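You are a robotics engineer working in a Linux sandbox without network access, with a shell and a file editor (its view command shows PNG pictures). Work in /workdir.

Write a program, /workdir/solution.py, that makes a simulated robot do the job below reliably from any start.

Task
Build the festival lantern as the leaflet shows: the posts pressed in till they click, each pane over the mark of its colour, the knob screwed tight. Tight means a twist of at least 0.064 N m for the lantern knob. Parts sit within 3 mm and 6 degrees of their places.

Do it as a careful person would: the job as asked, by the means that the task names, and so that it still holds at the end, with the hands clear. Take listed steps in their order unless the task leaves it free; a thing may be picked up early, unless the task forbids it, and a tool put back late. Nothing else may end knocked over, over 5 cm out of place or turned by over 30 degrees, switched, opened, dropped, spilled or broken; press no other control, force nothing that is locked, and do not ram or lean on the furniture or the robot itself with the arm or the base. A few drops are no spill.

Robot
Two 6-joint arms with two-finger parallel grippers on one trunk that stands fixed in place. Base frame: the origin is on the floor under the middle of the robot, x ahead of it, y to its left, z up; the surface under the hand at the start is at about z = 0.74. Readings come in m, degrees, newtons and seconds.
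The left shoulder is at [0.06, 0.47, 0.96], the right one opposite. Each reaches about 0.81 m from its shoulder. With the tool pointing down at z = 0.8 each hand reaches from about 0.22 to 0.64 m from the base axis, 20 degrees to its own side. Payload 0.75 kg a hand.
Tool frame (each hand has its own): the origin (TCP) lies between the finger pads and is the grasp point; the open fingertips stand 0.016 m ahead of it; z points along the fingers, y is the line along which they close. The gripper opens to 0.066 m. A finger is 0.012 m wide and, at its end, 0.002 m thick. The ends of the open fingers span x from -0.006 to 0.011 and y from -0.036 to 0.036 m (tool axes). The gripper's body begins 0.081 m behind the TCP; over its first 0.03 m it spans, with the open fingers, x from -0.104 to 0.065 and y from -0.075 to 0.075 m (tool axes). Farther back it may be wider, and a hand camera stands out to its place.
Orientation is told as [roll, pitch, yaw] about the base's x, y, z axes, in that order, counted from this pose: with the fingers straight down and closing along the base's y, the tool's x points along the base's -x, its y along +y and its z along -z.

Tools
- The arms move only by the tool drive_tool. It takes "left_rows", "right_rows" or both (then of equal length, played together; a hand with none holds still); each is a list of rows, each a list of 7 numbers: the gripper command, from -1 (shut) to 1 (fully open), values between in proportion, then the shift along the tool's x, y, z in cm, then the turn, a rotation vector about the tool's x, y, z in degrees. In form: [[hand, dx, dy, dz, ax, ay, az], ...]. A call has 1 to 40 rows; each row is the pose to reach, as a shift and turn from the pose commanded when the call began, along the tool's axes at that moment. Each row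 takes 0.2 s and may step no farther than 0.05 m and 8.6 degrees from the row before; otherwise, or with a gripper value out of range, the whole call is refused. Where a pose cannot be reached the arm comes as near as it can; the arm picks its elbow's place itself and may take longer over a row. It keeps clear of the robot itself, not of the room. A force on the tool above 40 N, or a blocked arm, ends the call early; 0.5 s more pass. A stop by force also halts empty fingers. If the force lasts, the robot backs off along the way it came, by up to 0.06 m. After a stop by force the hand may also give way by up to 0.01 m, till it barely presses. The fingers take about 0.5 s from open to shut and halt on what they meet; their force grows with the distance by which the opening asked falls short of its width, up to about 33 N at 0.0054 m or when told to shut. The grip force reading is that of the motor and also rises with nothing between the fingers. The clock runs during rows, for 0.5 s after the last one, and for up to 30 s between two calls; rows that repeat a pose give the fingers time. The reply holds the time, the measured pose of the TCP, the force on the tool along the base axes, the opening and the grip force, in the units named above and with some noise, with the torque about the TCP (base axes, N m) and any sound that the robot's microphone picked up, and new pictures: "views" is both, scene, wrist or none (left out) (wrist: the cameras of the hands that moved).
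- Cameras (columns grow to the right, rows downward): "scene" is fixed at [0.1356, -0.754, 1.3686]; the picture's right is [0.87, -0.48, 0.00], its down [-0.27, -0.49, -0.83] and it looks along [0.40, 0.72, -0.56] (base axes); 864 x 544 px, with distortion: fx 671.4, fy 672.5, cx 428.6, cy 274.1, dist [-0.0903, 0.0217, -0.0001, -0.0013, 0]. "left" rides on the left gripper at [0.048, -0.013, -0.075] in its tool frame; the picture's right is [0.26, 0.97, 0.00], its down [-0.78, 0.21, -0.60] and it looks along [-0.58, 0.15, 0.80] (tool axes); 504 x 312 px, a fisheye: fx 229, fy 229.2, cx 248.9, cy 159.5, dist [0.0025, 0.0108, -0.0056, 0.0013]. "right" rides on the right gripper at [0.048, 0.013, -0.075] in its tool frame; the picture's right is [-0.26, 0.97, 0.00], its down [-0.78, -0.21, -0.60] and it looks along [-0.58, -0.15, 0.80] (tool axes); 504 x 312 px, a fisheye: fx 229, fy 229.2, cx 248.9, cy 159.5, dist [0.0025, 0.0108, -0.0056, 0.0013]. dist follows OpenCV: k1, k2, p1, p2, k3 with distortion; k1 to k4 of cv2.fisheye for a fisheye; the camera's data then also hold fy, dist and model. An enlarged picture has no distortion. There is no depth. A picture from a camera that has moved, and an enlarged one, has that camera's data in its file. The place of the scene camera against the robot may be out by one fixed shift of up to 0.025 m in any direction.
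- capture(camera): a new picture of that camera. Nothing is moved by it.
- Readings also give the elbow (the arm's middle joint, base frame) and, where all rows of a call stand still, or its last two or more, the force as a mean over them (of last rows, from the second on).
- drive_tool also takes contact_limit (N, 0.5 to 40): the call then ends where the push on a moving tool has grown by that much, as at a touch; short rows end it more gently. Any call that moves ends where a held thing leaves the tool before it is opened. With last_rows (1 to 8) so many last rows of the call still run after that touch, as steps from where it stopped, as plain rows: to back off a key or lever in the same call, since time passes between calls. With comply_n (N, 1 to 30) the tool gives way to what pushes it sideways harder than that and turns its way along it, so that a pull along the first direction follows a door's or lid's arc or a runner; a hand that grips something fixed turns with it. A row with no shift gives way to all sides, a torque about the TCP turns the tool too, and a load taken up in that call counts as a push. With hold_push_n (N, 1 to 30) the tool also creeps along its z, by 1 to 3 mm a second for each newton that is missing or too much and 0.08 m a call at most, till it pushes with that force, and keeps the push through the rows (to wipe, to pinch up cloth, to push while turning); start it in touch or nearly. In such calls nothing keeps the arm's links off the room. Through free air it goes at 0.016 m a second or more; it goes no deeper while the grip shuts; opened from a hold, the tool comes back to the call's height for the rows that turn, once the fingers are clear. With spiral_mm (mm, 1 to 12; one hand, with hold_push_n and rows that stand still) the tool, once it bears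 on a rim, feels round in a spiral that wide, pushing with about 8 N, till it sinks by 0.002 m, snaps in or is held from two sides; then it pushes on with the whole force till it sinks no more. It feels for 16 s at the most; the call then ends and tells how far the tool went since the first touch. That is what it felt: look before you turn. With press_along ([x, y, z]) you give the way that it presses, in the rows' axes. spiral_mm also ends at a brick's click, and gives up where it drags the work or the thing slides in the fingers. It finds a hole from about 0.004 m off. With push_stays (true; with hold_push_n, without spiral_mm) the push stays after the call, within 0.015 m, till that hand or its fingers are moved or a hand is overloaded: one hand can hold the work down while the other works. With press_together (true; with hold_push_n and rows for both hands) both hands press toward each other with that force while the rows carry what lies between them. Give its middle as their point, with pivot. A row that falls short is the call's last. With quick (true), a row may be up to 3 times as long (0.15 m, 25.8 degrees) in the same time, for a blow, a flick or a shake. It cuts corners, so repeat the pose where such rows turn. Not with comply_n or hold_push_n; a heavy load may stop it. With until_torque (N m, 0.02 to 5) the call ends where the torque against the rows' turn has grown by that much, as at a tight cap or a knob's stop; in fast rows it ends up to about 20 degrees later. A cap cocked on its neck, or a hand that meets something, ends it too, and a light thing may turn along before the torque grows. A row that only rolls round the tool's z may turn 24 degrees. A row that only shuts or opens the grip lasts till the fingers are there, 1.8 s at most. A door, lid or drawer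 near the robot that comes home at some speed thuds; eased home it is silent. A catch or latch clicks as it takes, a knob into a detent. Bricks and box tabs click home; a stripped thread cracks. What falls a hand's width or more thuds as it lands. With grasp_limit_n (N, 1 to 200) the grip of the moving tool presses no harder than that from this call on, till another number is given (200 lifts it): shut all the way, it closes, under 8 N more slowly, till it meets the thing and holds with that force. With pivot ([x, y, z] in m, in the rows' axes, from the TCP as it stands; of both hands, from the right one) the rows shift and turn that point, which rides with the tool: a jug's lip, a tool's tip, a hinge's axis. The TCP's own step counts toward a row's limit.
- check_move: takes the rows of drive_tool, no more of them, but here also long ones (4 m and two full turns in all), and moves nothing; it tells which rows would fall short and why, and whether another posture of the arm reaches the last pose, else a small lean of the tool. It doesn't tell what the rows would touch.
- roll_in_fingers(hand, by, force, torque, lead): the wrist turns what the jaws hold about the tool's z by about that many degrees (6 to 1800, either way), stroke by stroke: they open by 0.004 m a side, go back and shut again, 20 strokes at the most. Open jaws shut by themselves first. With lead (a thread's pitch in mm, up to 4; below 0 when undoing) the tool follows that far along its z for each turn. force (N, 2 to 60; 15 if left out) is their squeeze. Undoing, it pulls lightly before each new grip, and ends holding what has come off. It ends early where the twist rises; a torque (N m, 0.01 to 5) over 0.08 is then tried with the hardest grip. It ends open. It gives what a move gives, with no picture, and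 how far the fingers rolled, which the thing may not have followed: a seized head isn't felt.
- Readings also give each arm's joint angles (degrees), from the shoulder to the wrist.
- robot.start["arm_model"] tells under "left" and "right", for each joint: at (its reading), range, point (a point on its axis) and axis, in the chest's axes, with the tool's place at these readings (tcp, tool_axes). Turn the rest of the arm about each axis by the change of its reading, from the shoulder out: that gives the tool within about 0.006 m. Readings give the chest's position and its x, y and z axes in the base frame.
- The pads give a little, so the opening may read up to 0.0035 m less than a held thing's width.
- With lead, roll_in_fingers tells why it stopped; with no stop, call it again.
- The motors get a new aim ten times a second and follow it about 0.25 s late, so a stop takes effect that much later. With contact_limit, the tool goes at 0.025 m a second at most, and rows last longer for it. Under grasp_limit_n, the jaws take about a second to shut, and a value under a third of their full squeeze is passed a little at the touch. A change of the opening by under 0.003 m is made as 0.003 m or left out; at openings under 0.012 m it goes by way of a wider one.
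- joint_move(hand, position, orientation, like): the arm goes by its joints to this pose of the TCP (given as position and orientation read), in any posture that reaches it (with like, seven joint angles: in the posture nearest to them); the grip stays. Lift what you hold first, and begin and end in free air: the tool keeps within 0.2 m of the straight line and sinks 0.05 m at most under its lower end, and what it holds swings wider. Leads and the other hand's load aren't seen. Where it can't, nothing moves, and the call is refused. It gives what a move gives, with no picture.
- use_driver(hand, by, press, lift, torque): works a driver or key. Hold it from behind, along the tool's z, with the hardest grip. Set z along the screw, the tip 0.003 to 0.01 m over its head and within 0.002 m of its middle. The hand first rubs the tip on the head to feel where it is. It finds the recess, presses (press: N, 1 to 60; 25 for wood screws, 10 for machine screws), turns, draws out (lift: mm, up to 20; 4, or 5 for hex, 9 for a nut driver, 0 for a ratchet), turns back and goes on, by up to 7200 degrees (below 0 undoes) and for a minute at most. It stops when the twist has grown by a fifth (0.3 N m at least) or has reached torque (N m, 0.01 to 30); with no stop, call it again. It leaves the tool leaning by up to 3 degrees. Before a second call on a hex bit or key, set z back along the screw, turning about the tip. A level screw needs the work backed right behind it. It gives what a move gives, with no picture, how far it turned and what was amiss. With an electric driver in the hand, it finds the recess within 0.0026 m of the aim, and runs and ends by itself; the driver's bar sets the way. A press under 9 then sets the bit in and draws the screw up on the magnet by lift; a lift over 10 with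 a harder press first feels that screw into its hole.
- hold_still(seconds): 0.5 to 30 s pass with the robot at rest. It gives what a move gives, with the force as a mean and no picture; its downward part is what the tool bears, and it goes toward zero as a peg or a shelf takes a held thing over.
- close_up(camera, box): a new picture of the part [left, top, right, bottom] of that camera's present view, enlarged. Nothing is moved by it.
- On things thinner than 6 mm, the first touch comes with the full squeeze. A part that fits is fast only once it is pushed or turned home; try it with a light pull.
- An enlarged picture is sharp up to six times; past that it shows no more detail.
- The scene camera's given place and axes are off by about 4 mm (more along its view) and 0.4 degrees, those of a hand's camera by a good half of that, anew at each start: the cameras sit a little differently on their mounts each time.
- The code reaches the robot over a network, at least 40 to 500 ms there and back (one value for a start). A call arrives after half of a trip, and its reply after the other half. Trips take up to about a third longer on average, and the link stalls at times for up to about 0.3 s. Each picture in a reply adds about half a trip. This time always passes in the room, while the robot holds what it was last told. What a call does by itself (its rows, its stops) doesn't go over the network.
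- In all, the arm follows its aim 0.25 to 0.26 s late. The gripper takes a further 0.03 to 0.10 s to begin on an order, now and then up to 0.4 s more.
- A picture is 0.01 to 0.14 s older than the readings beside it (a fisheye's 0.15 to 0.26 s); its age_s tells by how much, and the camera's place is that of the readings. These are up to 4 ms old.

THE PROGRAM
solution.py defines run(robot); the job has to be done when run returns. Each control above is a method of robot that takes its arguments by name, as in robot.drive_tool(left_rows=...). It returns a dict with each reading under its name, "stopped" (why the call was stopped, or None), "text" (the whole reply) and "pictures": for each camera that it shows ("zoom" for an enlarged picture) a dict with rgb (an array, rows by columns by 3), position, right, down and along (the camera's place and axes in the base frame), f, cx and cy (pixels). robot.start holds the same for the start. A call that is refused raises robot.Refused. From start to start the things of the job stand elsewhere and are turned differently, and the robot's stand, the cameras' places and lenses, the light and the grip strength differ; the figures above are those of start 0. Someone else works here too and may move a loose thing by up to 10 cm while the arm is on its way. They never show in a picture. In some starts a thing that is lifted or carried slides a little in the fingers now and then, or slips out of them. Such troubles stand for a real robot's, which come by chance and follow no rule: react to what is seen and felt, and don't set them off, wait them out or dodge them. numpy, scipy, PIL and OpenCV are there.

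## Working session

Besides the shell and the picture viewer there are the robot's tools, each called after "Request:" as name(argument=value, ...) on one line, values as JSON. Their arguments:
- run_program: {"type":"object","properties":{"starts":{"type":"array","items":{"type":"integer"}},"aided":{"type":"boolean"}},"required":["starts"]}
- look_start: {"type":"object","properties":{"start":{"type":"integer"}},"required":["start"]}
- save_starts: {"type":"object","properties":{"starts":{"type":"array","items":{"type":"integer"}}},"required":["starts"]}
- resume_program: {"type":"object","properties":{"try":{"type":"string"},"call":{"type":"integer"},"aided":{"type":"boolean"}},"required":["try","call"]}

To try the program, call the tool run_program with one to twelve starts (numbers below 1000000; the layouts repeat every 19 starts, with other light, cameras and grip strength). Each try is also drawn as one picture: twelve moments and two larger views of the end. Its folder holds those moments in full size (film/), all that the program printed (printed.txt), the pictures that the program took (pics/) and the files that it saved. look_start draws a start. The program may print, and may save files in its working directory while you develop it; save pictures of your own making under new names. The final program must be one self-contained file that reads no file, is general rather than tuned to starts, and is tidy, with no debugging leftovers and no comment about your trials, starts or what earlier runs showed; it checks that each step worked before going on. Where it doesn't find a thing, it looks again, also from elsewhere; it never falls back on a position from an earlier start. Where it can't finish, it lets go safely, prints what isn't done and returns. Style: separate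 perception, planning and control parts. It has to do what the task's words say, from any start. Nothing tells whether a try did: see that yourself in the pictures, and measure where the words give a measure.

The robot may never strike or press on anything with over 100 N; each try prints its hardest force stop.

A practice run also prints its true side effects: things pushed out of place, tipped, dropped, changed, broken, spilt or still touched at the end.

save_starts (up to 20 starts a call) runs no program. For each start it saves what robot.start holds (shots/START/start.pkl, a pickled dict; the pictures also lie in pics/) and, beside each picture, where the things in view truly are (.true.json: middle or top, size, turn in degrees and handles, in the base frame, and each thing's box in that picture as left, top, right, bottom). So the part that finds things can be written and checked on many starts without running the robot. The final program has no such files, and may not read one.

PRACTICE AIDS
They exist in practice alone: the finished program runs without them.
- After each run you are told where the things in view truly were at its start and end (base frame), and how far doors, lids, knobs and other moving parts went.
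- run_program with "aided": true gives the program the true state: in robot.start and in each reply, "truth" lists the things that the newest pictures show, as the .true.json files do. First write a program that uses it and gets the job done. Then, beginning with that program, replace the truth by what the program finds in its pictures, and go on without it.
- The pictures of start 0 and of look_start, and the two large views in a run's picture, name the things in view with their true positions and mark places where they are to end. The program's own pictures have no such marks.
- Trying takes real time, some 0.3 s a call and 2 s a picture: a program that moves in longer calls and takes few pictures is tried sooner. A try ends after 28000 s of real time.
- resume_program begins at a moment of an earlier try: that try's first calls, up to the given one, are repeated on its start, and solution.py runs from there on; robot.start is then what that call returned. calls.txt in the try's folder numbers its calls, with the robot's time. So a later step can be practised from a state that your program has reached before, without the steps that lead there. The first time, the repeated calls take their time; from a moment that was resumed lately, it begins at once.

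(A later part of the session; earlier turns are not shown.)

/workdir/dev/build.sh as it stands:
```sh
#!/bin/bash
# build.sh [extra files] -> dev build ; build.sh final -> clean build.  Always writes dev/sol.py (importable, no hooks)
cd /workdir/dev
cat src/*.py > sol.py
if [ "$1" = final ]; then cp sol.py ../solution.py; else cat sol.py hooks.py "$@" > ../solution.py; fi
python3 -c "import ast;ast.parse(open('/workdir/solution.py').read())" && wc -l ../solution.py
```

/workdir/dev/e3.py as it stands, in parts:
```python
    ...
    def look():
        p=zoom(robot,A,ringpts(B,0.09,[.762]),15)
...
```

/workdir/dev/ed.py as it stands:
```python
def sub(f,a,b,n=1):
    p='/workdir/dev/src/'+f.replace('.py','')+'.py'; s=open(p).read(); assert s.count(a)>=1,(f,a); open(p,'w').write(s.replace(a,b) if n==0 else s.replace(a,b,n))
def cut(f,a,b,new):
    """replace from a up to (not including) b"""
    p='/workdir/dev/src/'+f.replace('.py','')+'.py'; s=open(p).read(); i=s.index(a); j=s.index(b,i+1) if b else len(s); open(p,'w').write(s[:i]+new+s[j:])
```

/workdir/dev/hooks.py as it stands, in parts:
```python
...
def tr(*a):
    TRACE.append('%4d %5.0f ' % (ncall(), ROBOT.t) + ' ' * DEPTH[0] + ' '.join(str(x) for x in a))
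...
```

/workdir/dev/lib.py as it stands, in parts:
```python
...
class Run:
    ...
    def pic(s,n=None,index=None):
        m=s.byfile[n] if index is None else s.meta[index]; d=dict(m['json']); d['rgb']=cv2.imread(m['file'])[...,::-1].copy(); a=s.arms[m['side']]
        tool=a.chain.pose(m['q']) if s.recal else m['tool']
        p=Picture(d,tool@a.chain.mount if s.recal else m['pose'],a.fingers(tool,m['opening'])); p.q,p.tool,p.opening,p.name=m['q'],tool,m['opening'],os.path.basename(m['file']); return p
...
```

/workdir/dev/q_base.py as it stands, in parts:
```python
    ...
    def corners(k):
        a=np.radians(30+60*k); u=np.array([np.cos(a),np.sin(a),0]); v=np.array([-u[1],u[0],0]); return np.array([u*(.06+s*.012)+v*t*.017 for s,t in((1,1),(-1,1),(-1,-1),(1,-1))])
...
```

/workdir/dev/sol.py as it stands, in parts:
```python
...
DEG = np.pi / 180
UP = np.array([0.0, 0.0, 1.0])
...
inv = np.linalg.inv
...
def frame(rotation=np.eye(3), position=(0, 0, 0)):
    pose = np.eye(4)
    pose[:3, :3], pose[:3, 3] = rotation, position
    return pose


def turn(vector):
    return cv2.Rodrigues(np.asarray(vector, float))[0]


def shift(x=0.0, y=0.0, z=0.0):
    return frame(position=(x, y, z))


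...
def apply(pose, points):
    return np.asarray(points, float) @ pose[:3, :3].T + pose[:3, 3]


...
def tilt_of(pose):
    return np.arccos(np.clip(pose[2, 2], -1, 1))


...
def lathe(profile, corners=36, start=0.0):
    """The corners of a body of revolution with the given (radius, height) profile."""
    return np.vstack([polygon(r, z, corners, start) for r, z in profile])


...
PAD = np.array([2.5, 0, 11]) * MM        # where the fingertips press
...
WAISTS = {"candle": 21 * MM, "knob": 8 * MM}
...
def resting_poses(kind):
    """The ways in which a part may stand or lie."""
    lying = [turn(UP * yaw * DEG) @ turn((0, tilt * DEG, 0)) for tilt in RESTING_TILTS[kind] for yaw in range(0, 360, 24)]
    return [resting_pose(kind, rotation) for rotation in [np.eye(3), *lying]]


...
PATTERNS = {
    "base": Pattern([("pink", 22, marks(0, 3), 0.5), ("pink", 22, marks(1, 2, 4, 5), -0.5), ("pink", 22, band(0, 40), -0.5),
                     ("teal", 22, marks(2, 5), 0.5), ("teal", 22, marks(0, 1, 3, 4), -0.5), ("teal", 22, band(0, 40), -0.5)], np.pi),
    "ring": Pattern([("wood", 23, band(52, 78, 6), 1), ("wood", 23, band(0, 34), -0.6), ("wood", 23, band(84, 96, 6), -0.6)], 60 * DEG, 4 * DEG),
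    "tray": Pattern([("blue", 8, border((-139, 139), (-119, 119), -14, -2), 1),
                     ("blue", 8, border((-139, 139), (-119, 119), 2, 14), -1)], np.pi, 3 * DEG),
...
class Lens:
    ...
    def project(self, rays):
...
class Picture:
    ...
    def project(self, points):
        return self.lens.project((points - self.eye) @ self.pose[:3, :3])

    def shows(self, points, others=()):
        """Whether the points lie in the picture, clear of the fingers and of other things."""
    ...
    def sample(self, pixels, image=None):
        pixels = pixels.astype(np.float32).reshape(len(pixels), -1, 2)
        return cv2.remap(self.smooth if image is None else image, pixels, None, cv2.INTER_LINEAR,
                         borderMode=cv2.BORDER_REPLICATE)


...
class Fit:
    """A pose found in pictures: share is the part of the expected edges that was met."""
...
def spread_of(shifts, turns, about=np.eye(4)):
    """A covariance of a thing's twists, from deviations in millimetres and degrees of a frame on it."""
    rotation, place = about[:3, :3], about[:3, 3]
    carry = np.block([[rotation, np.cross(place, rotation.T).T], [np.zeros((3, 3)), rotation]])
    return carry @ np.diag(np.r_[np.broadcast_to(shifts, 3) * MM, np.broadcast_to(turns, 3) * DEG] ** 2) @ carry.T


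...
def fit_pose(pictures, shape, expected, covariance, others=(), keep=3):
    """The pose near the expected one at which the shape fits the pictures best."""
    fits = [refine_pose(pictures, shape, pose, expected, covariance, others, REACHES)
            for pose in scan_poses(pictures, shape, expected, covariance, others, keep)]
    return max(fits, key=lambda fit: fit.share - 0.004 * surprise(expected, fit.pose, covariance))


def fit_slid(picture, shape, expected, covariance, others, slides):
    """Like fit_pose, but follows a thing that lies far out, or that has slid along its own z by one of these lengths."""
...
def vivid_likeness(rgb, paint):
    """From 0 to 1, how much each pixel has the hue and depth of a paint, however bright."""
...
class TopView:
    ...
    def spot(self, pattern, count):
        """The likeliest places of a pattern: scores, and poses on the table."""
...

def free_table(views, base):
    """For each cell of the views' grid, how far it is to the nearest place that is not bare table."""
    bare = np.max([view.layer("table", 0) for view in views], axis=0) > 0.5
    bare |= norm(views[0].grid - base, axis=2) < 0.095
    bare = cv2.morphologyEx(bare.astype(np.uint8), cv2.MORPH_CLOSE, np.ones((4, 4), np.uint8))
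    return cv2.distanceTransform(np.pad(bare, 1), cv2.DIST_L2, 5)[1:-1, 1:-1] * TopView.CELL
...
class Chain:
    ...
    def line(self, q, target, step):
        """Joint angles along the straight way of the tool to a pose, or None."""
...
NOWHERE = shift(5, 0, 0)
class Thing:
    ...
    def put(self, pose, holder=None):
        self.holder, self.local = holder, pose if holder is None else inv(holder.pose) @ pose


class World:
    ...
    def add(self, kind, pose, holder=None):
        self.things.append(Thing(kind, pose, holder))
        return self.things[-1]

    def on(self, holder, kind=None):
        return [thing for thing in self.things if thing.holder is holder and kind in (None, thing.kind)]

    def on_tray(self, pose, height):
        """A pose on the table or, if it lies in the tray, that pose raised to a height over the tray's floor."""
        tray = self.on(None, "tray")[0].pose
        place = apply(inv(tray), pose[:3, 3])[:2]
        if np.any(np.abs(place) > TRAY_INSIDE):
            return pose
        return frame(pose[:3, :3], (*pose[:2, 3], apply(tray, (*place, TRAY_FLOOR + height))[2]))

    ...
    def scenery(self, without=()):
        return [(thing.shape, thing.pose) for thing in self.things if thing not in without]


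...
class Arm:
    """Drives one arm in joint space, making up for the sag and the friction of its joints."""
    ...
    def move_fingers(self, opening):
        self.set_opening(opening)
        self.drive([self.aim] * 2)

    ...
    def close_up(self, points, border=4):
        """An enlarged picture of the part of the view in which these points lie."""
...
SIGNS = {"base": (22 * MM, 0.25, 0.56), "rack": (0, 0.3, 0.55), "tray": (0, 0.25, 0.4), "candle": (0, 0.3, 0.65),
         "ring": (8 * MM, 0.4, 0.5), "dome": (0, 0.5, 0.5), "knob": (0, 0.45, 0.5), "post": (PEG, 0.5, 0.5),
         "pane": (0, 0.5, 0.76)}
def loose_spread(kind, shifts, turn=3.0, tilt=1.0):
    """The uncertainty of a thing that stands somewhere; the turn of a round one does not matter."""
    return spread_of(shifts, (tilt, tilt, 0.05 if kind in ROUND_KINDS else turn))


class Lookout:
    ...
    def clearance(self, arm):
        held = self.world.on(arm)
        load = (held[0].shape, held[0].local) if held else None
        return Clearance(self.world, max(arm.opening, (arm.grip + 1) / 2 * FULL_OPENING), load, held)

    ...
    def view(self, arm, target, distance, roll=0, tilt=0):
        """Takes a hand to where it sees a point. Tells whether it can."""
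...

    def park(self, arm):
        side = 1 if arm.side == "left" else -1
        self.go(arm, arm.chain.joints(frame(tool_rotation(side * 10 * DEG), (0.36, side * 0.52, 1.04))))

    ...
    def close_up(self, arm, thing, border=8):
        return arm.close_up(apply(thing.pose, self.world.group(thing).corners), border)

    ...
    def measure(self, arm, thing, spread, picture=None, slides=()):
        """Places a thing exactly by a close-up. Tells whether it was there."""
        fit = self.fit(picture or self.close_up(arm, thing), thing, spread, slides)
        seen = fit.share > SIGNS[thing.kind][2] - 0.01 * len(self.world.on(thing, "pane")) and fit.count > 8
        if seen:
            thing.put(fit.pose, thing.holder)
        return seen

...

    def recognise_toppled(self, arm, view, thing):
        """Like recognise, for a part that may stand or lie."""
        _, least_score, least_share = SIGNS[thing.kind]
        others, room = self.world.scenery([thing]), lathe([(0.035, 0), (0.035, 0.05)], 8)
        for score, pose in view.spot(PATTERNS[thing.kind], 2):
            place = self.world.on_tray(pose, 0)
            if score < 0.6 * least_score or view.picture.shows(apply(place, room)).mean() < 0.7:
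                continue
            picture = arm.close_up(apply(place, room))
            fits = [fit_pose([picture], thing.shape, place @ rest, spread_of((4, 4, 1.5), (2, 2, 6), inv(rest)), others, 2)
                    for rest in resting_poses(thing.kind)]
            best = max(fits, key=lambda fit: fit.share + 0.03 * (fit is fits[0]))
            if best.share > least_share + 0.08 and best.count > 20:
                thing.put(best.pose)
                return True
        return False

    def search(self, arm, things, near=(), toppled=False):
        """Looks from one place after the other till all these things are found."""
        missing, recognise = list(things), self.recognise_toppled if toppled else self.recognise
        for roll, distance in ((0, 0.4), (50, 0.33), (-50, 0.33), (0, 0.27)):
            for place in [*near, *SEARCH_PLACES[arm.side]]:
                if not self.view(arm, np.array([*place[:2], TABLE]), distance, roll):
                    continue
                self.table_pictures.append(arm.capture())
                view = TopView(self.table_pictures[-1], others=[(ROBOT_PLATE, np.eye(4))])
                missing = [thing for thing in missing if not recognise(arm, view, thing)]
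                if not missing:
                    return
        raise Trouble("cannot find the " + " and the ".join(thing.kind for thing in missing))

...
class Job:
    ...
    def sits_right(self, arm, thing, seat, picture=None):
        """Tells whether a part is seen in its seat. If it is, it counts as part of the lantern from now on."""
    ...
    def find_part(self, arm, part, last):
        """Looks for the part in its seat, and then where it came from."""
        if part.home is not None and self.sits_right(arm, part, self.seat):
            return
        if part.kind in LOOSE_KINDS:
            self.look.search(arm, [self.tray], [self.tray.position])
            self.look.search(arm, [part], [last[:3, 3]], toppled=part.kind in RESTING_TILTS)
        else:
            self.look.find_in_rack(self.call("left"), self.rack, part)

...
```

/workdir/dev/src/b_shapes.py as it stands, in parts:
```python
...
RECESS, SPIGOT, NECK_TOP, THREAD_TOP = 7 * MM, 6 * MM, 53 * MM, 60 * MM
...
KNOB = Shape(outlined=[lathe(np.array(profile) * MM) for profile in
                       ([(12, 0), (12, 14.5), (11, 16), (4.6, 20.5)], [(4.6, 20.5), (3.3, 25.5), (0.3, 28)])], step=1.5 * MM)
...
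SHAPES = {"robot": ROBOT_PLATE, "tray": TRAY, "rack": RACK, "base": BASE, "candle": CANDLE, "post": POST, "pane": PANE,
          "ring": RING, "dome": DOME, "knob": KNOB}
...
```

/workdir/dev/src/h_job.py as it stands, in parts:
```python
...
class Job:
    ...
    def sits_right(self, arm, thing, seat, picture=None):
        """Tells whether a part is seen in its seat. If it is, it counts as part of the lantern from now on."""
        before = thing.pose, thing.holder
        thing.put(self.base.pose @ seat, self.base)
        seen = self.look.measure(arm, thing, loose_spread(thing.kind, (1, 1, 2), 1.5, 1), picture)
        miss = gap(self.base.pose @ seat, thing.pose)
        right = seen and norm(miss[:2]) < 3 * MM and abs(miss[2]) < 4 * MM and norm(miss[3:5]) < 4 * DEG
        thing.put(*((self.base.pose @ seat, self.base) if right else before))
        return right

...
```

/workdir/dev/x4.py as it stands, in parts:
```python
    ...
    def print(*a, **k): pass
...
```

```bash
cd /workdir/dev && python3 - <<'P'
from ed import *
cut('g_look', '    def recognise_toppled', '    def search', '''    def fit_resting(self, pictures, thing, place):
        """The best fit among all the ways in which a part may stand or lie at a place."""
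        others = self.world.scenery([thing])
        fits = [fit_pose(pictures, thing.shape, place @ rest, spread_of((4, 4, 1.5), (2, 2, 6), inv(rest)), others, 2)
                for rest in resting_poses(thing.kind)]
        return max(fits, key=lambda fit: fit.share)

    def recognise_toppled(self, arm, view, thing):
        """Like recognise, for a part that may stand or lie. It takes pictures from several sides to tell which."""
        _, least_score, least_share = SIGNS[thing.kind]
        room = lathe([(0.035, 0), (0.035, 0.05)], 8)
        places = [self.world.on_tray(pose, 0) for score, pose in view.spot(PATTERNS[thing.kind], 2) if score > 0.6 * least_score]
        fits = [(self.fit_resting([arm.close_up(apply(place, room))], thing, place), place)
                for place in places if view.picture.shows(apply(place, room)).mean() > 0.7]
        for fit, place in fits:
            if fit.share > least_share + 0.08:
                place[:2, 3] = apply(fit.pose, UP * WAISTS[thing.kind])[:2]
                pictures = [arm.close_up(apply(place, room)) for _ in self.circle(arm, place[:3, 3], 0.22)]
                fit = self.fit_resting(pictures, thing, place)
                if fit.share > least_share and fit.count > 20:
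                    thing.put(fit.pose)
                    return True
        return False

''')
sub('g_look', '''    def park(self, arm):''', '''    def circle(self, arm, target, distance):
        """Takes a hand round a point, and yields at each place from which it sees it."""
        for roll in (0, 55, -55):
            if any(self.view(arm, target, distance, roll * share, tilt) for share, tilt in ((1, 10), (0.6, 25))):
                yield

    def park(self, arm):''')
sub('h_job', '''        if part.home is not None and self.sits_right(arm, part, self.seat):
            return
''', '''        if part.home is not None:
            middle = apply(self.base.pose @ self.seat, part.shape.corners.mean(0))
            votes = [self.sits_right(arm, part, self.seat) for _ in self.look.circle(arm, middle, 0.2)]
            if sum(votes) > len(votes) / 2:
                return
            part.put(NOWHERE)
''')
P
./build.sh x_topple.py
```

```text
2460 ../solution.py
```

Request:
run_program(starts=[156,157,158,159], aided=true)

```text
start 156: the program ran to its end; ended at 728 s after 425 calls; force stops 0; side effects: none; picture: runs/032_start156/film.png
truly, at the start (base frame, m): lantern base middle [0.314, 0.054, 0.751], turned -107.0 degrees; electric candle middle [0.535, -0.259, 0.769], turned 61.0 degrees; pink lantern pane middle [0.364, 0.379, 0.796], turned -94.0 degrees; orange lantern pane middle [0.226, 0.39, 0.796], turned -94.0 degrees; teal lantern pane middle [0.41, 0.376, 0.796], turned -94.0 degrees; pink lantern pane middle [0.456, 0.372, 0.796], turned -94.0 degrees; orange lantern pane middle [0.318, 0.383, 0.796], turned -94.0 degrees; teal lantern pane middle [0.272, 0.386, 0.796], turned -94.0 degrees; lantern crown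 ring middle [0.262, -0.24, 0.757], turned -90.0 degrees; lantern dome middle [0.398, -0.24, 0.776], turned -90.0 degrees; lantern post middle [0.217, 0.27, 0.81], turned -94.0 degrees; lantern post middle [0.263, 0.266, 0.81], turned -94.0 degrees; lantern post middle [0.309, 0.263, 0.81], turned -94.0 degrees; lantern post middle [0.355, 0.259, 0.81], turned -94.0 degrees; lantern post middle [0.401, 0.256, 0.81], turned -94.0 degrees; lantern post middle [0.447, 0.252, 0.81], turned -94.0 degrees
truly, at the end (base frame, m): lantern base middle [0.293, 0.002, 0.751], turned -148.0 degrees; electric candle middle [0.294, 0.002, 0.784], turned -132.0 degrees; pink lantern pane middle [0.364, 0.379, 0.796], turned -94.0 degrees; orange lantern pane middle [0.226, 0.39, 0.796], turned -94.0 degrees; teal lantern pane middle [0.41, 0.376, 0.796], turned -94.0 degrees; pink lantern pane middle [0.456, 0.372, 0.796], turned -94.0 degrees; orange lantern pane middle [0.318, 0.383, 0.796], turned -94.0 degrees; teal lantern pane middle [0.272, 0.386, 0.796], turned -94.0 degrees; lantern crown ring middle [0.262, -0.24, 0.757], turned -90.0 degrees; lantern dome middle [0.398, -0.24, 0.776], turned -90.0 degrees; lantern post middle [0.217, 0.27, 0.81], turned -94.0 degrees; lantern post middle [0.263, 0.266, 0.81], turned -94.0 degrees; lantern post middle [0.309, 0.263, 0.81], turned -94.0 degrees; lantern post middle [0.355, 0.259, 0.81], turned -94.0 degrees; lantern post middle [0.401, 0.256, 0.81], turned -94.0 degrees; lantern post middle [0.447, 0.252, 0.81], turned -94.0 degrees
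The lantern is built and its knob is tight.
left to do 0 ['373:stopped in row 7 (right hand): the held thing left the tool; the commanded pose is now the measured one']
real 727 s pics 166 cpu 79

start 157: the program ran to its end; ended at 1135 s after 551 calls; force stops 0; side effects: none; picture: runs/032_start157/film.png
truly, at the start (base frame, m): lantern base middle [0.35, -0.199, 0.751], turned -19.0 degrees; electric candle middle [0.64, -0.401, 0.769], turned -81.0 degrees; pink lantern pane middle [0.405, 0.183, 0.796], turned -88.0 degrees; orange lantern pane middle [0.267, 0.178, 0.796], turned -88.0 degrees; teal lantern pane middle [0.451, 0.185, 0.796], turned -88.0 degrees; pink lantern pane middle [0.497, 0.186, 0.796], turned -88.0 degrees; orange lantern pane middle [0.359, 0.181, 0.796], turned -88.0 degrees; teal lantern pane middle [0.313, 0.18, 0.796], turned -88.0 degrees; lantern crown ring middle [0.312, -0.44, 0.757], turned -90.0 degrees; lantern dome middle [0.448, -0.44, 0.776], turned -90.0 degrees; lantern post middle [0.271, 0.058, 0.81], turned -88.0 degrees; lantern post middle [0.317, 0.06, 0.81], turned -88.0 degrees; lantern post middle [0.363, 0.061, 0.81], turned -88.0 degrees; lantern post middle [0.409, 0.063, 0.81], turned -88.0 degrees; lantern post middle [0.455, 0.065, 0.81], turned -88.0 degrees; lantern post middle [0.501, 0.066, 0.81], turned -88.0 degrees
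truly, at the end (base frame, m): lantern base middle [0.293, -0.074, 0.751], turned 53.0 degrees; electric candle middle [0.294, -0.073, 0.784], turned -43.0 degrees; pink lantern pane middle [0.405, 0.183, 0.796], turned -88.0 degrees; orange lantern pane middle [0.267, 0.178, 0.796], turned -88.0 degrees; teal lantern pane middle [0.451, 0.185, 0.796], turned -88.0 degrees; pink lantern pane middle [0.497, 0.186, 0.796], turned -88.0 degrees; orange lantern pane middle [0.359, 0.181, 0.796], turned -88.0 degrees; teal lantern pane middle [0.313, 0.18, 0.796], turned -88.0 degrees; lantern crown ring middle [0.312, -0.44, 0.757], turned -90.0 degrees; lantern dome middle [0.448, -0.439, 0.776], turned -90.0 degrees; lantern post middle [0.271, 0.058, 0.81], turned -88.0 degrees; lantern post middle [0.317, 0.06, 0.81], turned -88.0 degrees; lantern post middle [0.363, 0.061, 0.81], turned -88.0 degrees; lantern post middle [0.409, 0.063, 0.81], turned -88.0 degrees; lantern post middle [0.455, 0.065, 0.81], turned -88.0 degrees; lantern post middle [0.501, 0.066, 0.81], turned -88.0 degrees
The lantern is built and its knob is tight.
left to do 0 ['201:the knob is not where it was', '212:the knob is not where it was', '297:the fingers cannot get at the toppled knob', '308:the knob is not where it was', '319:the knob is not where it was']
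real 1066 s pics 239 cpu 107

start 158: the program ran to its end; ended at 651 s after 350 calls; force stops 0; side effects: none; picture: runs/032_start158/film.png
truly, at the start (base frame, m): lantern base middle [0.387, -0.153, 0.751], turned 13.0 degrees; electric candle middle [0.604, -0.514, 0.769], turned -167.0 degrees; pink lantern pane middle [0.4, 0.188, 0.796], turned -85.0 degrees; orange lantern pane middle [0.263, 0.175, 0.796], turned -85.0 degrees; teal lantern pane middle [0.446, 0.193, 0.796], turned -85.0 degrees; pink lantern pane middle [0.492, 0.197, 0.796], turned -85.0 degrees; orange lantern pane middle [0.354, 0.184, 0.796], turned -85.0 degrees; teal lantern pane middle [0.309, 0.18, 0.796], turned -85.0 degrees; lantern crown ring middle [0.312, -0.44, 0.757], turned -90.0 degrees; lantern dome middle [0.448, -0.44, 0.776], turned -90.0 degrees; lantern post middle [0.274, 0.056, 0.81], turned -85.0 degrees; lantern post middle [0.32, 0.06, 0.81], turned -85.0 degrees; lantern post middle [0.366, 0.064, 0.81], turned -85.0 degrees; lantern post middle [0.411, 0.069, 0.81], turned -85.0 degrees; lantern post middle [0.457, 0.073, 0.81], turned -85.0 degrees; lantern post middle [0.503, 0.077, 0.81], turned -85.0 degrees
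truly, at the end (base frame, m): lantern base middle [0.29, -0.08, 0.751], turned 55.0 degrees; electric candle middle [0.291, -0.08, 0.783], turned -29.0 degrees; pink lantern pane middle [0.4, 0.188, 0.796], turned -85.0 degrees; orange lantern pane middle [0.263, 0.175, 0.796], turned -85.0 degrees; teal lantern pane middle [0.446, 0.193, 0.796], turned -85.0 degrees; pink lantern pane middle [0.492, 0.197, 0.796], turned -85.0 degrees; orange lantern pane middle [0.354, 0.184, 0.796], turned -85.0 degrees; teal lantern pane middle [0.309, 0.18, 0.796], turned -85.0 degrees; lantern crown ring middle [0.312, -0.44, 0.757], turned -90.0 degrees; lantern dome middle [0.448, -0.44, 0.776], turned -90.0 degrees; lantern post middle [0.274, 0.056, 0.81], turned -85.0 degrees; lantern post middle [0.32, 0.06, 0.81], turned -85.0 degrees; lantern post middle [0.366, 0.064, 0.81], turned -85.0 degrees; lantern post middle [0.411, 0.069, 0.81], turned -85.0 degrees; lantern post middle [0.457, 0.073, 0.81], turned -85.0 degrees; lantern post middle [0.503, 0.077, 0.81], turned -85.0 degrees
The lantern is built and its knob is tight.
left to do 0 []
real 638 s pics 135 cpu 63

start 159: the program ran to its end; ended at 1021 s after 546 calls; force stops 0; side effects: none; picture: runs/032_start159/film.png
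truly, at the start (base frame, m): lantern base middle [0.289, -0.085, 0.751], turned -21.0 degrees; electric candle middle [0.54, -0.349, 0.769], turned -47.0 degrees; pink lantern pane middle [0.363, 0.277, 0.796], turned -92.0 degrees; orange lantern pane middle [0.225, 0.282, 0.796], turned -92.0 degrees; teal lantern pane middle [0.409, 0.275, 0.796], turned -92.0 degrees; pink lantern pane middle [0.455, 0.273, 0.796], turned -92.0 degrees; orange lantern pane middle [0.317, 0.278, 0.796], turned -92.0 degrees; teal lantern pane middle [0.271, 0.28, 0.796], turned -92.0 degrees; lantern crown ring middle [0.262, -0.34, 0.757], turned -90.0 degrees; lantern dome middle [0.398, -0.34, 0.776], turned -90.0 degrees; lantern post middle [0.22, 0.162, 0.81], turned -92.0 degrees; lantern post middle [0.266, 0.16, 0.81], turned -92.0 degrees; lantern post middle [0.312, 0.158, 0.81], turned -92.0 degrees; lantern post middle [0.358, 0.157, 0.81], turned -92.0 degrees; lantern post middle [0.404, 0.155, 0.81], turned -92.0 degrees; lantern post middle [0.45, 0.153, 0.81], turned -92.0 degrees
truly, at the end (base frame, m): lantern base middle [0.286, -0.033, 0.751], turned 24.0 degrees; electric candle middle [0.529, -0.351, 0.759], turned -53.0 degrees; pink lantern pane middle [0.363, 0.277, 0.796], turned -92.0 degrees; orange lantern pane middle [0.225, 0.282, 0.796], turned -92.0 degrees; teal lantern pane middle [0.409, 0.275, 0.796], turned -92.0 degrees; pink lantern pane middle [0.455, 0.273, 0.796], turned -92.0 degrees; orange lantern pane middle [0.317, 0.278, 0.796], turned -92.0 degrees; teal lantern pane middle [0.271, 0.28, 0.796], turned -92.0 degrees; lantern crown ring middle [0.262, -0.34, 0.757], turned -90.0 degrees; lantern dome middle [0.398,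 -0.34, 0.776], turned -90.0 degrees; lantern post middle [0.22, 0.162, 0.81], turned -92.0 degrees; lantern post middle [0.266, 0.16, 0.81], turned -92.0 degrees; lantern post middle [0.312, 0.158, 0.81], turned -92.0 degrees; lantern post middle [0.358, 0.157, 0.81], turned -92.0 degrees; lantern post middle [0.404, 0.155, 0.81], turned -92.0 degrees; lantern post middle [0.45, 0.153, 0.81], turned -92.0 degrees
Stopped at c: cannot find the candle.
Not done: c, the candle, clearing the hands
left to do 3 ['175:the knob is not where it was', '540:cannot find the candle']
real 1218 s pics 270 cpu 136
```

```bash
cd /workdir && cat > dev/m43.py <<'P'
import sys,re
# condensed trace of toppling trials
for run in sys.argv[1:]:
    print('==',run); best=None; n=0; out=[]
    for l in open('/workdir/runs/%s/trace.txt'%run):
        w=l.split()
        if len(w)<3: continue
        m=re.search(r'fit#(\d+) (knob|candle) pic (\d+) share ([\d.]+) n (\d+).* at \[(.*)\]',l)
        if best and not (m and m[3]==best[1]):
            if n>5: out.append('%s:#%s %.2f@%s(up %.2f)'%(best[1],best[2],best[0],','.join('%.0f'%float(v) for v in best[3].replace('-',' -').split()),first))
            best=None; n=0
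        if m:
            n+=1
            if n==1: first=float(m[4])
            if not best or float(m[4])>best[0]: best=(float(m[4]),m[3],m[1],m[6])
        if 'INJECT' in l: print(' '.join(out)); out=[w[0]+' DROP '+w[4]]
        elif 'stand_up' in l: out.append(w[0]+':STAND')
        elif 'RAISE' in l: out.append(w[0]+':['+' '.join(w[4:])[:40]+']')
    print(' '.join(out))
P
python3 dev/m43.py 032_start156 032_start157 032_start158 032_start159
```

```text
== 032_start156

80 DROP knob 98:#74 0.78@305,-402,759(up 0.71) 99:#102 0.26@530,-282,752(up 0.19) 101:#120 0.64@313,-401,740(up 0.64)
116 DROP knob 136:#178 0.79@288,-398,759(up 0.72) 137:#214 0.10@398,-430,759(up 0.08) 139:#224 0.68@296,-398,740(up 0.68)
155 DROP knob 173:#267 0.70@286,-393,752(up 0.38) 174:#312 0.10@388,-434,758(up 0.08) 176:#329 0.63@286,-393,752(up 0.40) 180:STAND 196:#374 0.75@289,-390,758(up 0.74) 197:#394 0.11@395,-435,752(up 0.09) 199:#420 0.60@297,-389,739(up 0.60)
214 DROP knob 234:#479 0.78@270,-388,758(up 0.73) 235:#506 0.29@528,-282,752(up 0.21) 237:#524 0.69@278,-385,740(up 0.69)
269 DROP candle 287:#565 0.91@503,-271,741(up 0.91) 288:#581 0.28@517,-266,740(up 0.28) 290:#597 0.79@503,-272,742(up 0.79)
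306 DROP candle 326:#625 0.83@491,-283,761(up 0.35) 327:#642 0.36@508,-278,759(up 0.23) 329:#658 0.74@492,-283,760(up 0.27) 333:STAND 349:#673 0.90@520,-298,741(up 0.90) 351:#689 0.65@520,-298,742(up 0.65) 358:#705 0.87@519,-298,742(up 0.87) 359:#722 0.28@515,-299,758(up 0.23) 361:#737 0.82@520,-298,742(up 0.82) 373:[stopped in row 7 (right hand): the held ] 390:#760 0.90@517,-294,742(up 0.90) 392:#776 0.77@517,-294,742(up 0.77)
== 032_start157

92 DROP knob 110:#92 0.72@437,-527,760(up 0.70) 111:#117 0.29@520,-160,759(up 0.27) 113:#124 0.63@446,-529,740(up 0.63)
128 DROP knob 146:#171 0.81@414,-520,754(up 0.56) 147:#212 0.29@485,-161,759(up 0.23) 149:#232 0.67@416,-519,752(up 0.51) 153:STAND 169:#259 0.77@409,-529,743(up 0.77) 170:#308 0.28@506,-631,760(up 0.20) 172:#321 0.57@412,-528,739(up 0.57)
187 DROP knob 201:[the knob is not where it was] 212:[the knob is not where it was] 227:#388 0.31@593,-338,758(up 0.22) 230:#408 0.77@414,-519,754(up 0.50) 231:#462 0.36@502,-627,760(up 0.21) 233:#470 0.71@417,-516,752(up 0.48) 237:STAND 253:#497 0.72@412,-510,743(up 0.72) 254:#553 0.30@489,-145,759(up 0.23) 256:#559 0.57@415,-509,740(up 0.57)
272 DROP knob 290:#617 0.74@398,-489,760(up 0.67) 291:#653 0.33@625,-445,759(up 0.23) 293:#680 0.58@402,-488,758(up 0.57) 297:STAND 297:[the fingers cannot get at the toppled kn] 308:[the knob is not where it was] 319:[the knob is not where it was] 334:#735 0.33@609,-338,759(up 0.21) 337:#743 0.66@405,-490,743(up 0.66) 338:#786 0.28@327,-662,752(up 0.20) 340:#805 0.62@408,-488,740(up 0.62)
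374 DROP candle 392:#848 0.91@651,-403,738(up 0.91) 393:#869 0.48@574,-210,759(up 0.37) 395:#880 0.62@653,-401,737(up 0.62) 402:#908 0.44@569,-238,758(up 0.39) 403:#913 0.41@613,-260,760(up 0.30) 406:#929 0.50@559,-256,760(up 0.35) 407:#945 0.47@566,-257,759(up 0.38) 412:#960 0.87@650,-402,740(up 0.87) 413:#977 0.46@560,-254,760(up 0.34) 415:#992 0.54@652,-401,737(up 0.54) 422:#1017 0.41@148,-654,759(up 0.29) 423:#1032 0.50@152,-672,758(up 0.31) 426:#1040 0.89@652,-402,737(up 0.89) 428:#1056 0.66@652,-401,736(up 0.66)
444 DROP candle 462:#1083 0.90@684,-401,738(up 0.90) 463:#1104 0.50@575,-210,760(up 0.37) 465:#1115 0.62@685,-399,736(up 0.62) 472:#1132 0.47@551,-262,760(up 0.37) 473:#1148 0.41@613,-260,759(up 0.30) 476:#1164 0.48@558,-256,759(up 0.35) 477:#1180 0.46@566,-257,759(up 0.40) 480:#1195 0.84@682,-402,738(up 0.84) 481:#1213 0.33@678,-404,759(up 0.30) 483:#1227 0.58@685,-399,737(up 0.58) 490:#1243 0.88@683,-401,740(up 0.88) 491:#1260 0.44@558,-254,759(up 0.33) 493:#1275 0.64@685,-399,736(up 0.64) 500:#1296 0.41@130,-683,759(up 0.29) 501:#1315 0.50@148,-672,759(up 0.31) 504:#1324 0.99@324,201,756(up 0.23) 505:#1340 0.51@330,286,759(up 0.14) 507:#1367 0.58@337,223,758(up 0.47) 514:#1371 0.90@683,-400,739(up 0.90) 515:#1392 0.48@574,-275,759(up 0.33) 517:#1403 0.71@686,-399,736(up 0.71)
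== 032_start158

75 DROP knob 93:#89 0.81@380,-581,758(up 0.73) 94:#103 0.09@185,-638,752(up 0.07) 96:#121 0.65@386,-584,742(up 0.65)
111 DROP knob 129:#193 0.83@388,-574,758(up 0.64) 131:#194 0.63@393,-578,743(up 0.63)
146 DROP knob 164:#252 0.73@365,-616,760(up 0.32) 166:#284 0.71@364,-618,761(up 0.37) 170:STAND 186:#329 0.79@377,-615,758(up 0.69) 187:#343 0.09@184,-641,752(up 0.07) 189:#361 0.68@382,-619,743(up 0.68)
204 DROP knob 222:#433 0.76@368,-608,758(up 0.64) 223:#443 0.09@195,-644,752(up 0.07) 225:#465 0.62@373,-611,743(up 0.62)
258 DROP candle 276:#508 0.89@563,-524,742(up 0.89) 277:#524 0.28@578,-528,740(up 0.28) 279:#540 0.79@562,-525,744(up 0.79)
296 DROP candle 314:#567 0.87@527,-526,743(up 0.87) 315:#583 0.28@542,-530,740(up 0.28) 317:#599 0.79@526,-526,744(up 0.79)
== 032_start159

75 DROP knob 93:#71 0.78@372,-505,757(up 0.68) 94:#86 0.11@391,-559,740(up 0.11) 96:#117 0.52@380,-508,742(up 0.52)
111 DROP knob 129:#159 0.70@367,-505,742(up 0.70) 130:#208 0.12@427,-629,759(up 0.09) 132:#221 0.55@368,-506,743(up 0.55)
148 DROP knob 166:#263 0.72@354,-502,742(up 0.72) 167:#318 0.11@437,-622,759(up 0.08) 169:#325 0.56@356,-503,742(up 0.56) 175:[the knob is not where it was] 190:#380 0.80@393,-525,760(up 0.60) 191:#398 0.11@424,-627,752(up 0.09) 193:#426 0.50@403,-529,742(up 0.50) 200:#457 0.77@403,-529,742(up 0.77) 201:#493 0.12@302,-575,752(up 0.10) 203:#519 0.49@403,-529,742(up 0.49) 210:#574 0.14@606,-290,759(up 0.10) 213:#581 0.68@402,-528,742(up 0.68) 214:#613 0.08@425,-626,752(up 0.07) 216:#643 0.55@402,-528,743(up 0.55)
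232 DROP knob 250:#701 0.74@384,-519,758(up 0.63) 251:#721 0.12@432,-631,752(up 0.07) 253:#747 0.49@393,-521,742(up 0.49) 260:#778 0.71@393,-521,742(up 0.71) 261:#839 0.18@583,-281,758(up 0.15) 263:#840 0.48@392,-522,741(up 0.48) 270:#882 0.15@600,-282,752(up 0.12) 271:#903 0.16@466,-532,753(up 0.14) 274:#962 0.61@387,-516,758(up 0.59) 275:#966 0.09@424,-628,752(up 0.07) 277:#995 0.54@392,-521,742(up 0.54)
311 DROP candle 329:#1038 0.82@518,-358,743(up 0.82) 331:#1054 0.59@519,-359,743(up 0.59) 338:#1074 0.45@539,-65,759(up 0.39) 341:#1086 0.82@520,-359,743(up 0.82) 342:#1114 0.40@540,-162,759(up 0.20) 344:#1118 0.59@519,-359,744(up 0.59) 351:#1138 0.44@537,-134,761(up 0.26) 354:#1150 0.84@521,-358,743(up 0.84) 356:#1166 0.59@519,-359,744(up 0.59) 365:#1182 0.84@519,-359,744(up 0.84) 366:#1203 0.37@541,-132,760(up 0.31) 368:#1214 0.56@519,-359,743(up 0.56) 375:#1230 0.83@519,-358,743(up 0.83) 376:#1246 0.21@417,332,740(up 0.21) 378:#1262 0.60@519,-359,743(up 0.60) 385:#1290 0.39@545,-96,758(up 0.32) 386:#1299 0.43@541,-203,759(up 0.21) 391:#1311 0.43@535,-184,760(up 0.38) 392:#1327 0.20@422,376,758(up 0.08) 395:#1342 0.83@517,-355,745(up 0.83) 396:#1365 0.32@680,-102,758(up 0.28) 398:#1374 0.69@519,-359,744(up 0.69)
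413 DROP candle 431:#1403 0.84@511,-364,763(up 0.25) 433:#1419 0.61@513,-366,761(up 0.21) 442:#1438 0.40@538,-202,759(up 0.21) 443:#1454 0.39@540,-139,759(up 0.25) 446:#1470 0.48@535,-200,760(up 0.25) 447:#1486 0.43@538,-139,759(up 0.25) 454:#1500 0.83@512,-365,764(up 0.28) 455:#1518 0.36@540,-136,759(up 0.29) 457:#1531 0.54@513,-366,761(up 0.21) 464:#1545 0.17@416,329,740(up 0.17) 465:#1565 0.17@401,360,758(up 0.12) 468:#1589 0.37@545,-96,758(up 0.27) 471:#1595 0.26@521,-354,758(up 0.17) 472:#1611 0.75@512,-364,762(up 0.30) 474:#1628 0.62@513,-366,761(up 0.19) 481:#1642 0.43@534,-184,759(up 0.42) 482:#1671 0.40@787,-42,760(up 0.29) 485:#1680 0.30@682,-99,758(up 0.29) 488:#1692 0.87@512,-365,763(up 0.22) 490:#1707 0.60@513,-366,761(up 0.25) 499:#1722 0.44@524,-182,760(up 0.28) 500:#1741 0.33@765,-250,760(up 0.32) 503:#1755 0.83@511,-364,763(up 0.26) 504:#1772 0.46@518,-359,762(up 0.19) 506:#1788 0.63@513,-366,761(up 0.20) 513:#1816 0.39@522,-178,759(up 0.23) 514:#1831 0.27@564,-205,758(up 0.21) 519:#1835 0.84@512,-365,764(up 0.26) 520:#1851 0.34@524,-356,762(up 0.16) 522:#1868 0.63@513,-366,761(up 0.21) 529:#1885 0.41@605,-89,760(up 0.38) 530:#1897 0.30@697,-45,739(up 0.30) 533:#1917 0.37@539,-204,760(up 0.24) 538:#1944 0.42@526,-182,759(up 0.32) 540:[cannot find the candle]
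```

```bash
cd /workdir/dev && sed -n 1,94p src/b_shapes.py | grep -n "PAINT" -A4 | head -30; cat > m44.py <<'P'
from lib import *
def brass(p,pose,others=()):
    pts=apply(pose,KNOB.cloud*[.85,.85,1]); pts=pts[p.shows(pts,others)]
    return vivid_likeness(p.sample(p.project(pts)),'brass').mean() if len(pts) else 0
for run in sys.argv[1:]:
    r=Run(run); true=[];false=[];dome=[]
    seen=set()
    for f in r.fits:
        k=f['members'][0][0]
        if len(f['index'])>1 or (f['index'][0],k) in seen: continue
        if k=='knob' and f['pose'][2,3]>.92: 
            p=r.pic(index=f['index'][0]); false.append((f['share'],brass(p,f['pose'])))
        elif k=='knob' and f['share']>.6 and tilt_of(f['pose'])<.3:
            p=r.pic(index=f['index'][0]); true.append((f['share'],brass(p,f['pose']))); seen.add((f['index'][0],k))
        elif k=='dome' and f['share']>.5:
            p=r.pic(index=f['index'][0])
            if p.lens.fisheye is None:
                g=fit_slid(p,KNOB,f['pose']@shift(z=THREAD_TOP),loose_spread('knob',(1,1,2),1.5,1),[],()); dome.append((g.share,brass(p,g.pose)))
    print(run,'true',len(true),np.percentile(true,[0,10,50],axis=0).T.ravel(),'false',len(false),np.percentile(false,[50,90,100],axis=0).T.ravel(),'on dome',np.array(dome).ravel())
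P
python3 m44.py 032_start156 032_start157 032_start158 032_start159
cat > m45.py <<'P'
from lib import *
# separate fits per picture against joint fits
for run in sys.argv[1:]:
    r=Run(run); groups={}
    for f in r.fits:
        if len(f['index'])>1: groups.setdefault(tuple(f['index']),[]).append(f)
    for idx,fs in list(groups.items())[:9]:
        ps=[r.pic(index=i) for i in idx]; k=fs[0]['members'][0][0]; t=time.time()
        S=np.array([[fit_pose([p],SHAPES[k],f['expected'],f['cov'],[(SHAPES[a],T) for a,T in f['others'] if a],1).share for p in ps] for f in fs])
        J=np.array([f['share'] for f in fs]); cls=lambda v:np.array([v[0],v[1:16].max(),v[16:].max() if len(v)>16 else 0])
        print(run[-3:],fs[0]['call'],k,len(ps),'joint',cls(J),J.argmax(),'mean',cls(S.mean(1)),S.mean(1).argmax(),'min',cls(S.min(1)),S.min(1).argmax(),'%.0fs'%(time.time()-t))
P
python3 m45.py 032_start157 032_start159
```

```text
21:PAINT = {
22-    "pink": (205, 75, 145), "orange": (235, 130, 55), "teal": (45, 140, 150), "red": (190, 40, 50),
23-    "wood": (150, 95, 70), "table": (195, 160, 125),
24-}
25-# How paints of little colour differ from the table (see tints_of), and how much that varies.
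26:PLAIN_PAINT = {
27-    "table": ((0, 0, -0.05), (0.07, 0.07, 0.3)), "wood": ((0.16, -0.02, -0.37), (0.06, 0.08, 0.25)),
28-    "wax": ((-0.15, 0.16, 0.2), (0.07, 0.08, 0.35)), "brass": ((-0.03, -0.45, -0.3), (0.12, 0.2, 0.5)),
29-    "blue": ((-0.35, 0.5, -0.6), (0.12, 0.15, 0.35)), "dark": ((0.2, 0.05, -1.5), (0.22, 0.2, 0.5)),
30-}
--
35:    return unit(np.log(np.array(PAINT[left], float) / PAINT[right]))
36-
37-
38-class Shape:
39-    """Convex solids, and the edges by which a camera can place them.
157 113 knob 3 joint [0.63 0.54 0.55] 0 mean [0.77 0.57 0.57] 0 min [0.75 0.54 0.52] 0 2s
157 149 knob 3 joint [0.51 0.67 0.54] 6 mean [0.55 0.82 0.58] 5 min [0.5  0.76 0.57] 5 2s
157 172 knob 3 joint [0.57 0.52 0.53] 0 mean [0.78 0.57 0.57] 0 min [0.77 0.54 0.56] 0 2s
157 233 knob 3 joint [0.48 0.71 0.55] 5 mean [0.47 0.8  0.59] 5 min [0.43 0.75 0.58] 5 2s
157 256 knob 3 joint [0.57 0.52 0.57] 0 mean [0.78 0.56 0.58] 0 min [0.77 0.52 0.51] 0 2s
157 293 knob 3 joint [0.57 0.53 0.58] 17 mean [0.73 0.57 0.61] 0 min [0.67 0.56 0.57] 0 2s
157 340 knob 3 joint [0.62 0.56 0.54] 0 mean [0.74 0.56 0.59] 0 min [0.7  0.54 0.57] 0 2s
157 395 candle 3 joint [0.62 0.37 0.  ] 0 mean [0.88 0.4  0.  ] 0 min [0.87 0.35 0.  ] 0 1s
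157 415 candle 3 joint [0.54 0.38 0.  ] 0 mean [0.87 0.42 0.  ] 0 min [0.86 0.36 0.  ] 0 1s
159 96 knob 3 joint [0.52 0.4  0.43] 0 mean [0.74 0.46 0.54] 0 min [0.63 0.43 0.49] 0 2s
159 132 knob 3 joint [0.55 0.4  0.46] 0 mean [0.76 0.49 0.54] 0 min [0.67 0.48 0.46] 0 2s
159 169 knob 3 joint [0.56 0.39 0.46] 0 mean [0.76 0.46 0.55] 0 min [0.68 0.44 0.46] 0 2s
159 193 knob 3 joint [0.5  0.43 0.45] 0 mean [0.73 0.47 0.57] 0 min [0.65 0.45 0.51] 0 2s
159 203 knob 3 joint [0.49 0.4  0.46] 0 mean [0.72 0.48 0.56] 0 min [0.63 0.47 0.49] 0 2s
159 216 knob 3 joint [0.55 0.43 0.45] 0 mean [0.71 0.46 0.55] 0 min [0.63 0.42 0.49] 0 2s
159 253 knob 3 joint [0.49 0.42 0.46] 0 mean [0.73 0.47 0.54] 0 min [0.63 0.45 0.48] 0 2s
159 263 knob 3 joint [0.48 0.39 0.45] 0 mean [0.69 0.46 0.55] 0 min [0.62 0.45 0.47] 0 2s
159 277 knob 3 joint [0.54 0.42 0.44] 0 mean [0.73 0.5  0.53] 0 min [0.65 0.45 0.48] 0 2sTraceback (most recent call last):
  File "/workdir/dev/m44.py", line 18, in <module>
    g=fit_slid(p,KNOB,f['pose']@shift(z=THREAD_TOP),loose_spread('knob',(1,1,2),1.5,1),[],()); dome.append((g.share,brass(p,g.pose)))
                                                                                                                    ~~~~~^^^^^^^^^^
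  File "/workdir/dev/m44.py", line 4, in brass
    return vivid_likeness(p.sample(p.project(pts)),'brass').mean() if len(pts) else 0
           ~~~~~~~~~~~~~~^^^^^^^^^^^^^^^^^^^^^^^^^^^^^^^^^^
  File "/workdir/dev/sol.py", line 691, in vivid_likeness
    pixels, wanted = chroma(rgb), chroma(PAINT[paint])
                                         ~~~~~^^^^^^^
KeyError: 'brass'
```

```bash
cd /workdir/dev && sed -i "2i PAINT['brass']=(160,115,30)" m44.py && python3 m44.py 032_start156 032_start157 032_start158 032_start159
```

```text
032_start156 true 19 [0.71 0.72 0.82 0.91 0.96 0.99] false 12 [0.16 0.18 0.19 0.24 0.25 0.26] on dome [0.3  0.06]
032_start157 true 19 [0.62 0.67 0.82 0.69 0.73 0.81] false 31 [0.48 0.53 0.55 0.25 0.43 0.47] on dome [0.45 0.2 ]
032_start158 true 19 [0.62 0.64 0.81 0.86 0.92 0.97] false 12 [0.26 0.32 0.33 0.16 0.25 0.26] on dome [0.5  0.13]
032_start159 true 22 [0.63 0.68 0.82 0.85 0.92 0.98] false 15 [0.17 0.3  0.31 0.28 0.39 0.39] on dome [0.33 0.16]
```

```bash
cd /workdir/dev && python3 - <<'P'
from ed import *
sub('b_shapes','''"wood": (150, 95, 70), "table"''','''"wood": (150, 95, 70), "gold": (160, 115, 30), "table"''')
sub('c_vision','''def free_table(''','''def looks_golden(picture, shape, pose):
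    """Whether the picture shows the colour of polished brass where this shape is."""
    points = apply(pose, shape.cloud * [0.85, 0.85, 1])
    points = points[picture.shows(points)]
    return len(points) > 0 and vivid_likeness(picture.sample(picture.project(points)), "gold").mean() > 0.45


def free_table(''')
sub('h_job','''        seen = self.look.measure(arm, thing, loose_spread(thing.kind, (1, 1, 2), 1.5, 1), picture)
''','''        picture = picture or self.look.close_up(arm, thing)
        seen = self.look.measure(arm, thing, loose_spread(thing.kind, (1, 1, 2), 1.5, 1), picture)
        seen = seen and (thing is not self.knob or looks_golden(picture, KNOB, thing.pose))
''')
cut('g_look','    def fit_resting','    def recognise_toppled','''    def fit_resting(self, pictures, thing, place):
        """The best fit among all the ways in which a part may stand or lie at a place."""
        others, best = self.world.scenery([thing]), Fit(place)
        for rest in resting_poses(thing.kind):
            spread = spread_of((4, 4, 1.5), (2, 2, 6), inv(rest))
            fits = [fit_pose([picture], thing.shape, place @ rest, spread, others, 1) for picture in pictures]
            share = np.mean([fit.share for fit in fits])
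            if share > best.share:
                best = Fit(fits[-1].pose, share, min(fit.count for fit in fits))
        return best

''')
cut('g_look','''        fits = [(self.fit_resting(''','''        return False

    def search''','''        firsts = [(place, arm.close_up(apply(place, room))) for place in places
                  if view.picture.shows(apply(place, room)).mean() > 0.7]
        for place, first in firsts:
            fit = self.fit_resting([first], thing, place)
            if fit.share > least_share + 0.05:
                place[:2, 3] = apply(fit.pose, UP * WAISTS[thing.kind])[:2]
                more = [arm.close_up(apply(place, room)) for _ in self.circle(arm, place[:3, 3], 0.22)]
                fit = self.fit_resting([first, *more], thing, place)
                if fit.share > least_share + 0.05 and fit.count > 15:
                    thing.put(fit.pose)
                    return True
''')
P
grep -n "check_seated\|def find_lantern" -A3 src/h_job.py | sed -n 1,12p; grep -h "sits_right right knob" -A2 ../runs/030_*/trace.txt | grep fit | awk '{print $7,$8,$9,$10}' | tr '\n' ';'
cat > x_drop2.py <<'P'

DROPS = []
def prepare(job):
    slide = Arm.slide
    def slide2(self, target, *a, **k):
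        held = JOB.world.on(self)
        if held and sys._getframe(1).f_code.co_name == 'pick_up' and sys._getframe(3).f_code.co_name == 'take':
            thing = held[0]
            if thing.kind in ('knob', 'candle') and not any(t is thing for t in DROPS):
                DROPS.append(thing)
                slide(self, target, *a, **k)
                cl = JOB.look.clearance(self)
                for ang in (45, -45, 30, -30, 0):
                    t = shift(z=0.004) @ self.pose @ shift(*PAD) @ frame(turn(np.array([0, ang * DEG, 0]))) @ shift(*-PAD)
                    if self.chain.line(self.q, t, 0.005) is not None and cl(t) > 0.004: break
                slide(self, t, free=False)
                tr('INJECT drop', thing.kind, thing.position * 1e3)
                self.move_fingers(self.opening + 0.008); self.move_fingers(0)
                return
        return slide(self, target, *a, **k)
    Arm.slide = slide2
P
./build.sh x_drop2.py
```

```text
114:    def find_lantern(self, arm, spread=spread_of((2, 2, 0.7), (0.25, 0.25, 1.5))):
115-        """Measures the lantern from where the hand is. Returns the picture."""
116-        picture = self.look.close_up(arm, self.base)
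117-        if not self.look.measure(arm, self.base, spread, picture):
--
283:    def check_seated(self, arm, thing, seat):
284-        if not self.sits_right(arm, thing, seat, self.find_lantern(arm)):
285-            raise Upset(f"the {thing.kind} does not sit right")
286-
--
301:        self.check_seated(arm, thing, seat)
302-
share 0.77 n 57;share 0.79 n 58;share 0.79 n 58;share 0.81 n 60;share 0.78 n 57;share 0.77 n 56;share 0.77 n 57;share 0.78 n 57;share 0.78 n 57;share 0.35 n 24;share 0.33 n 23;2469 ../solution.py
```

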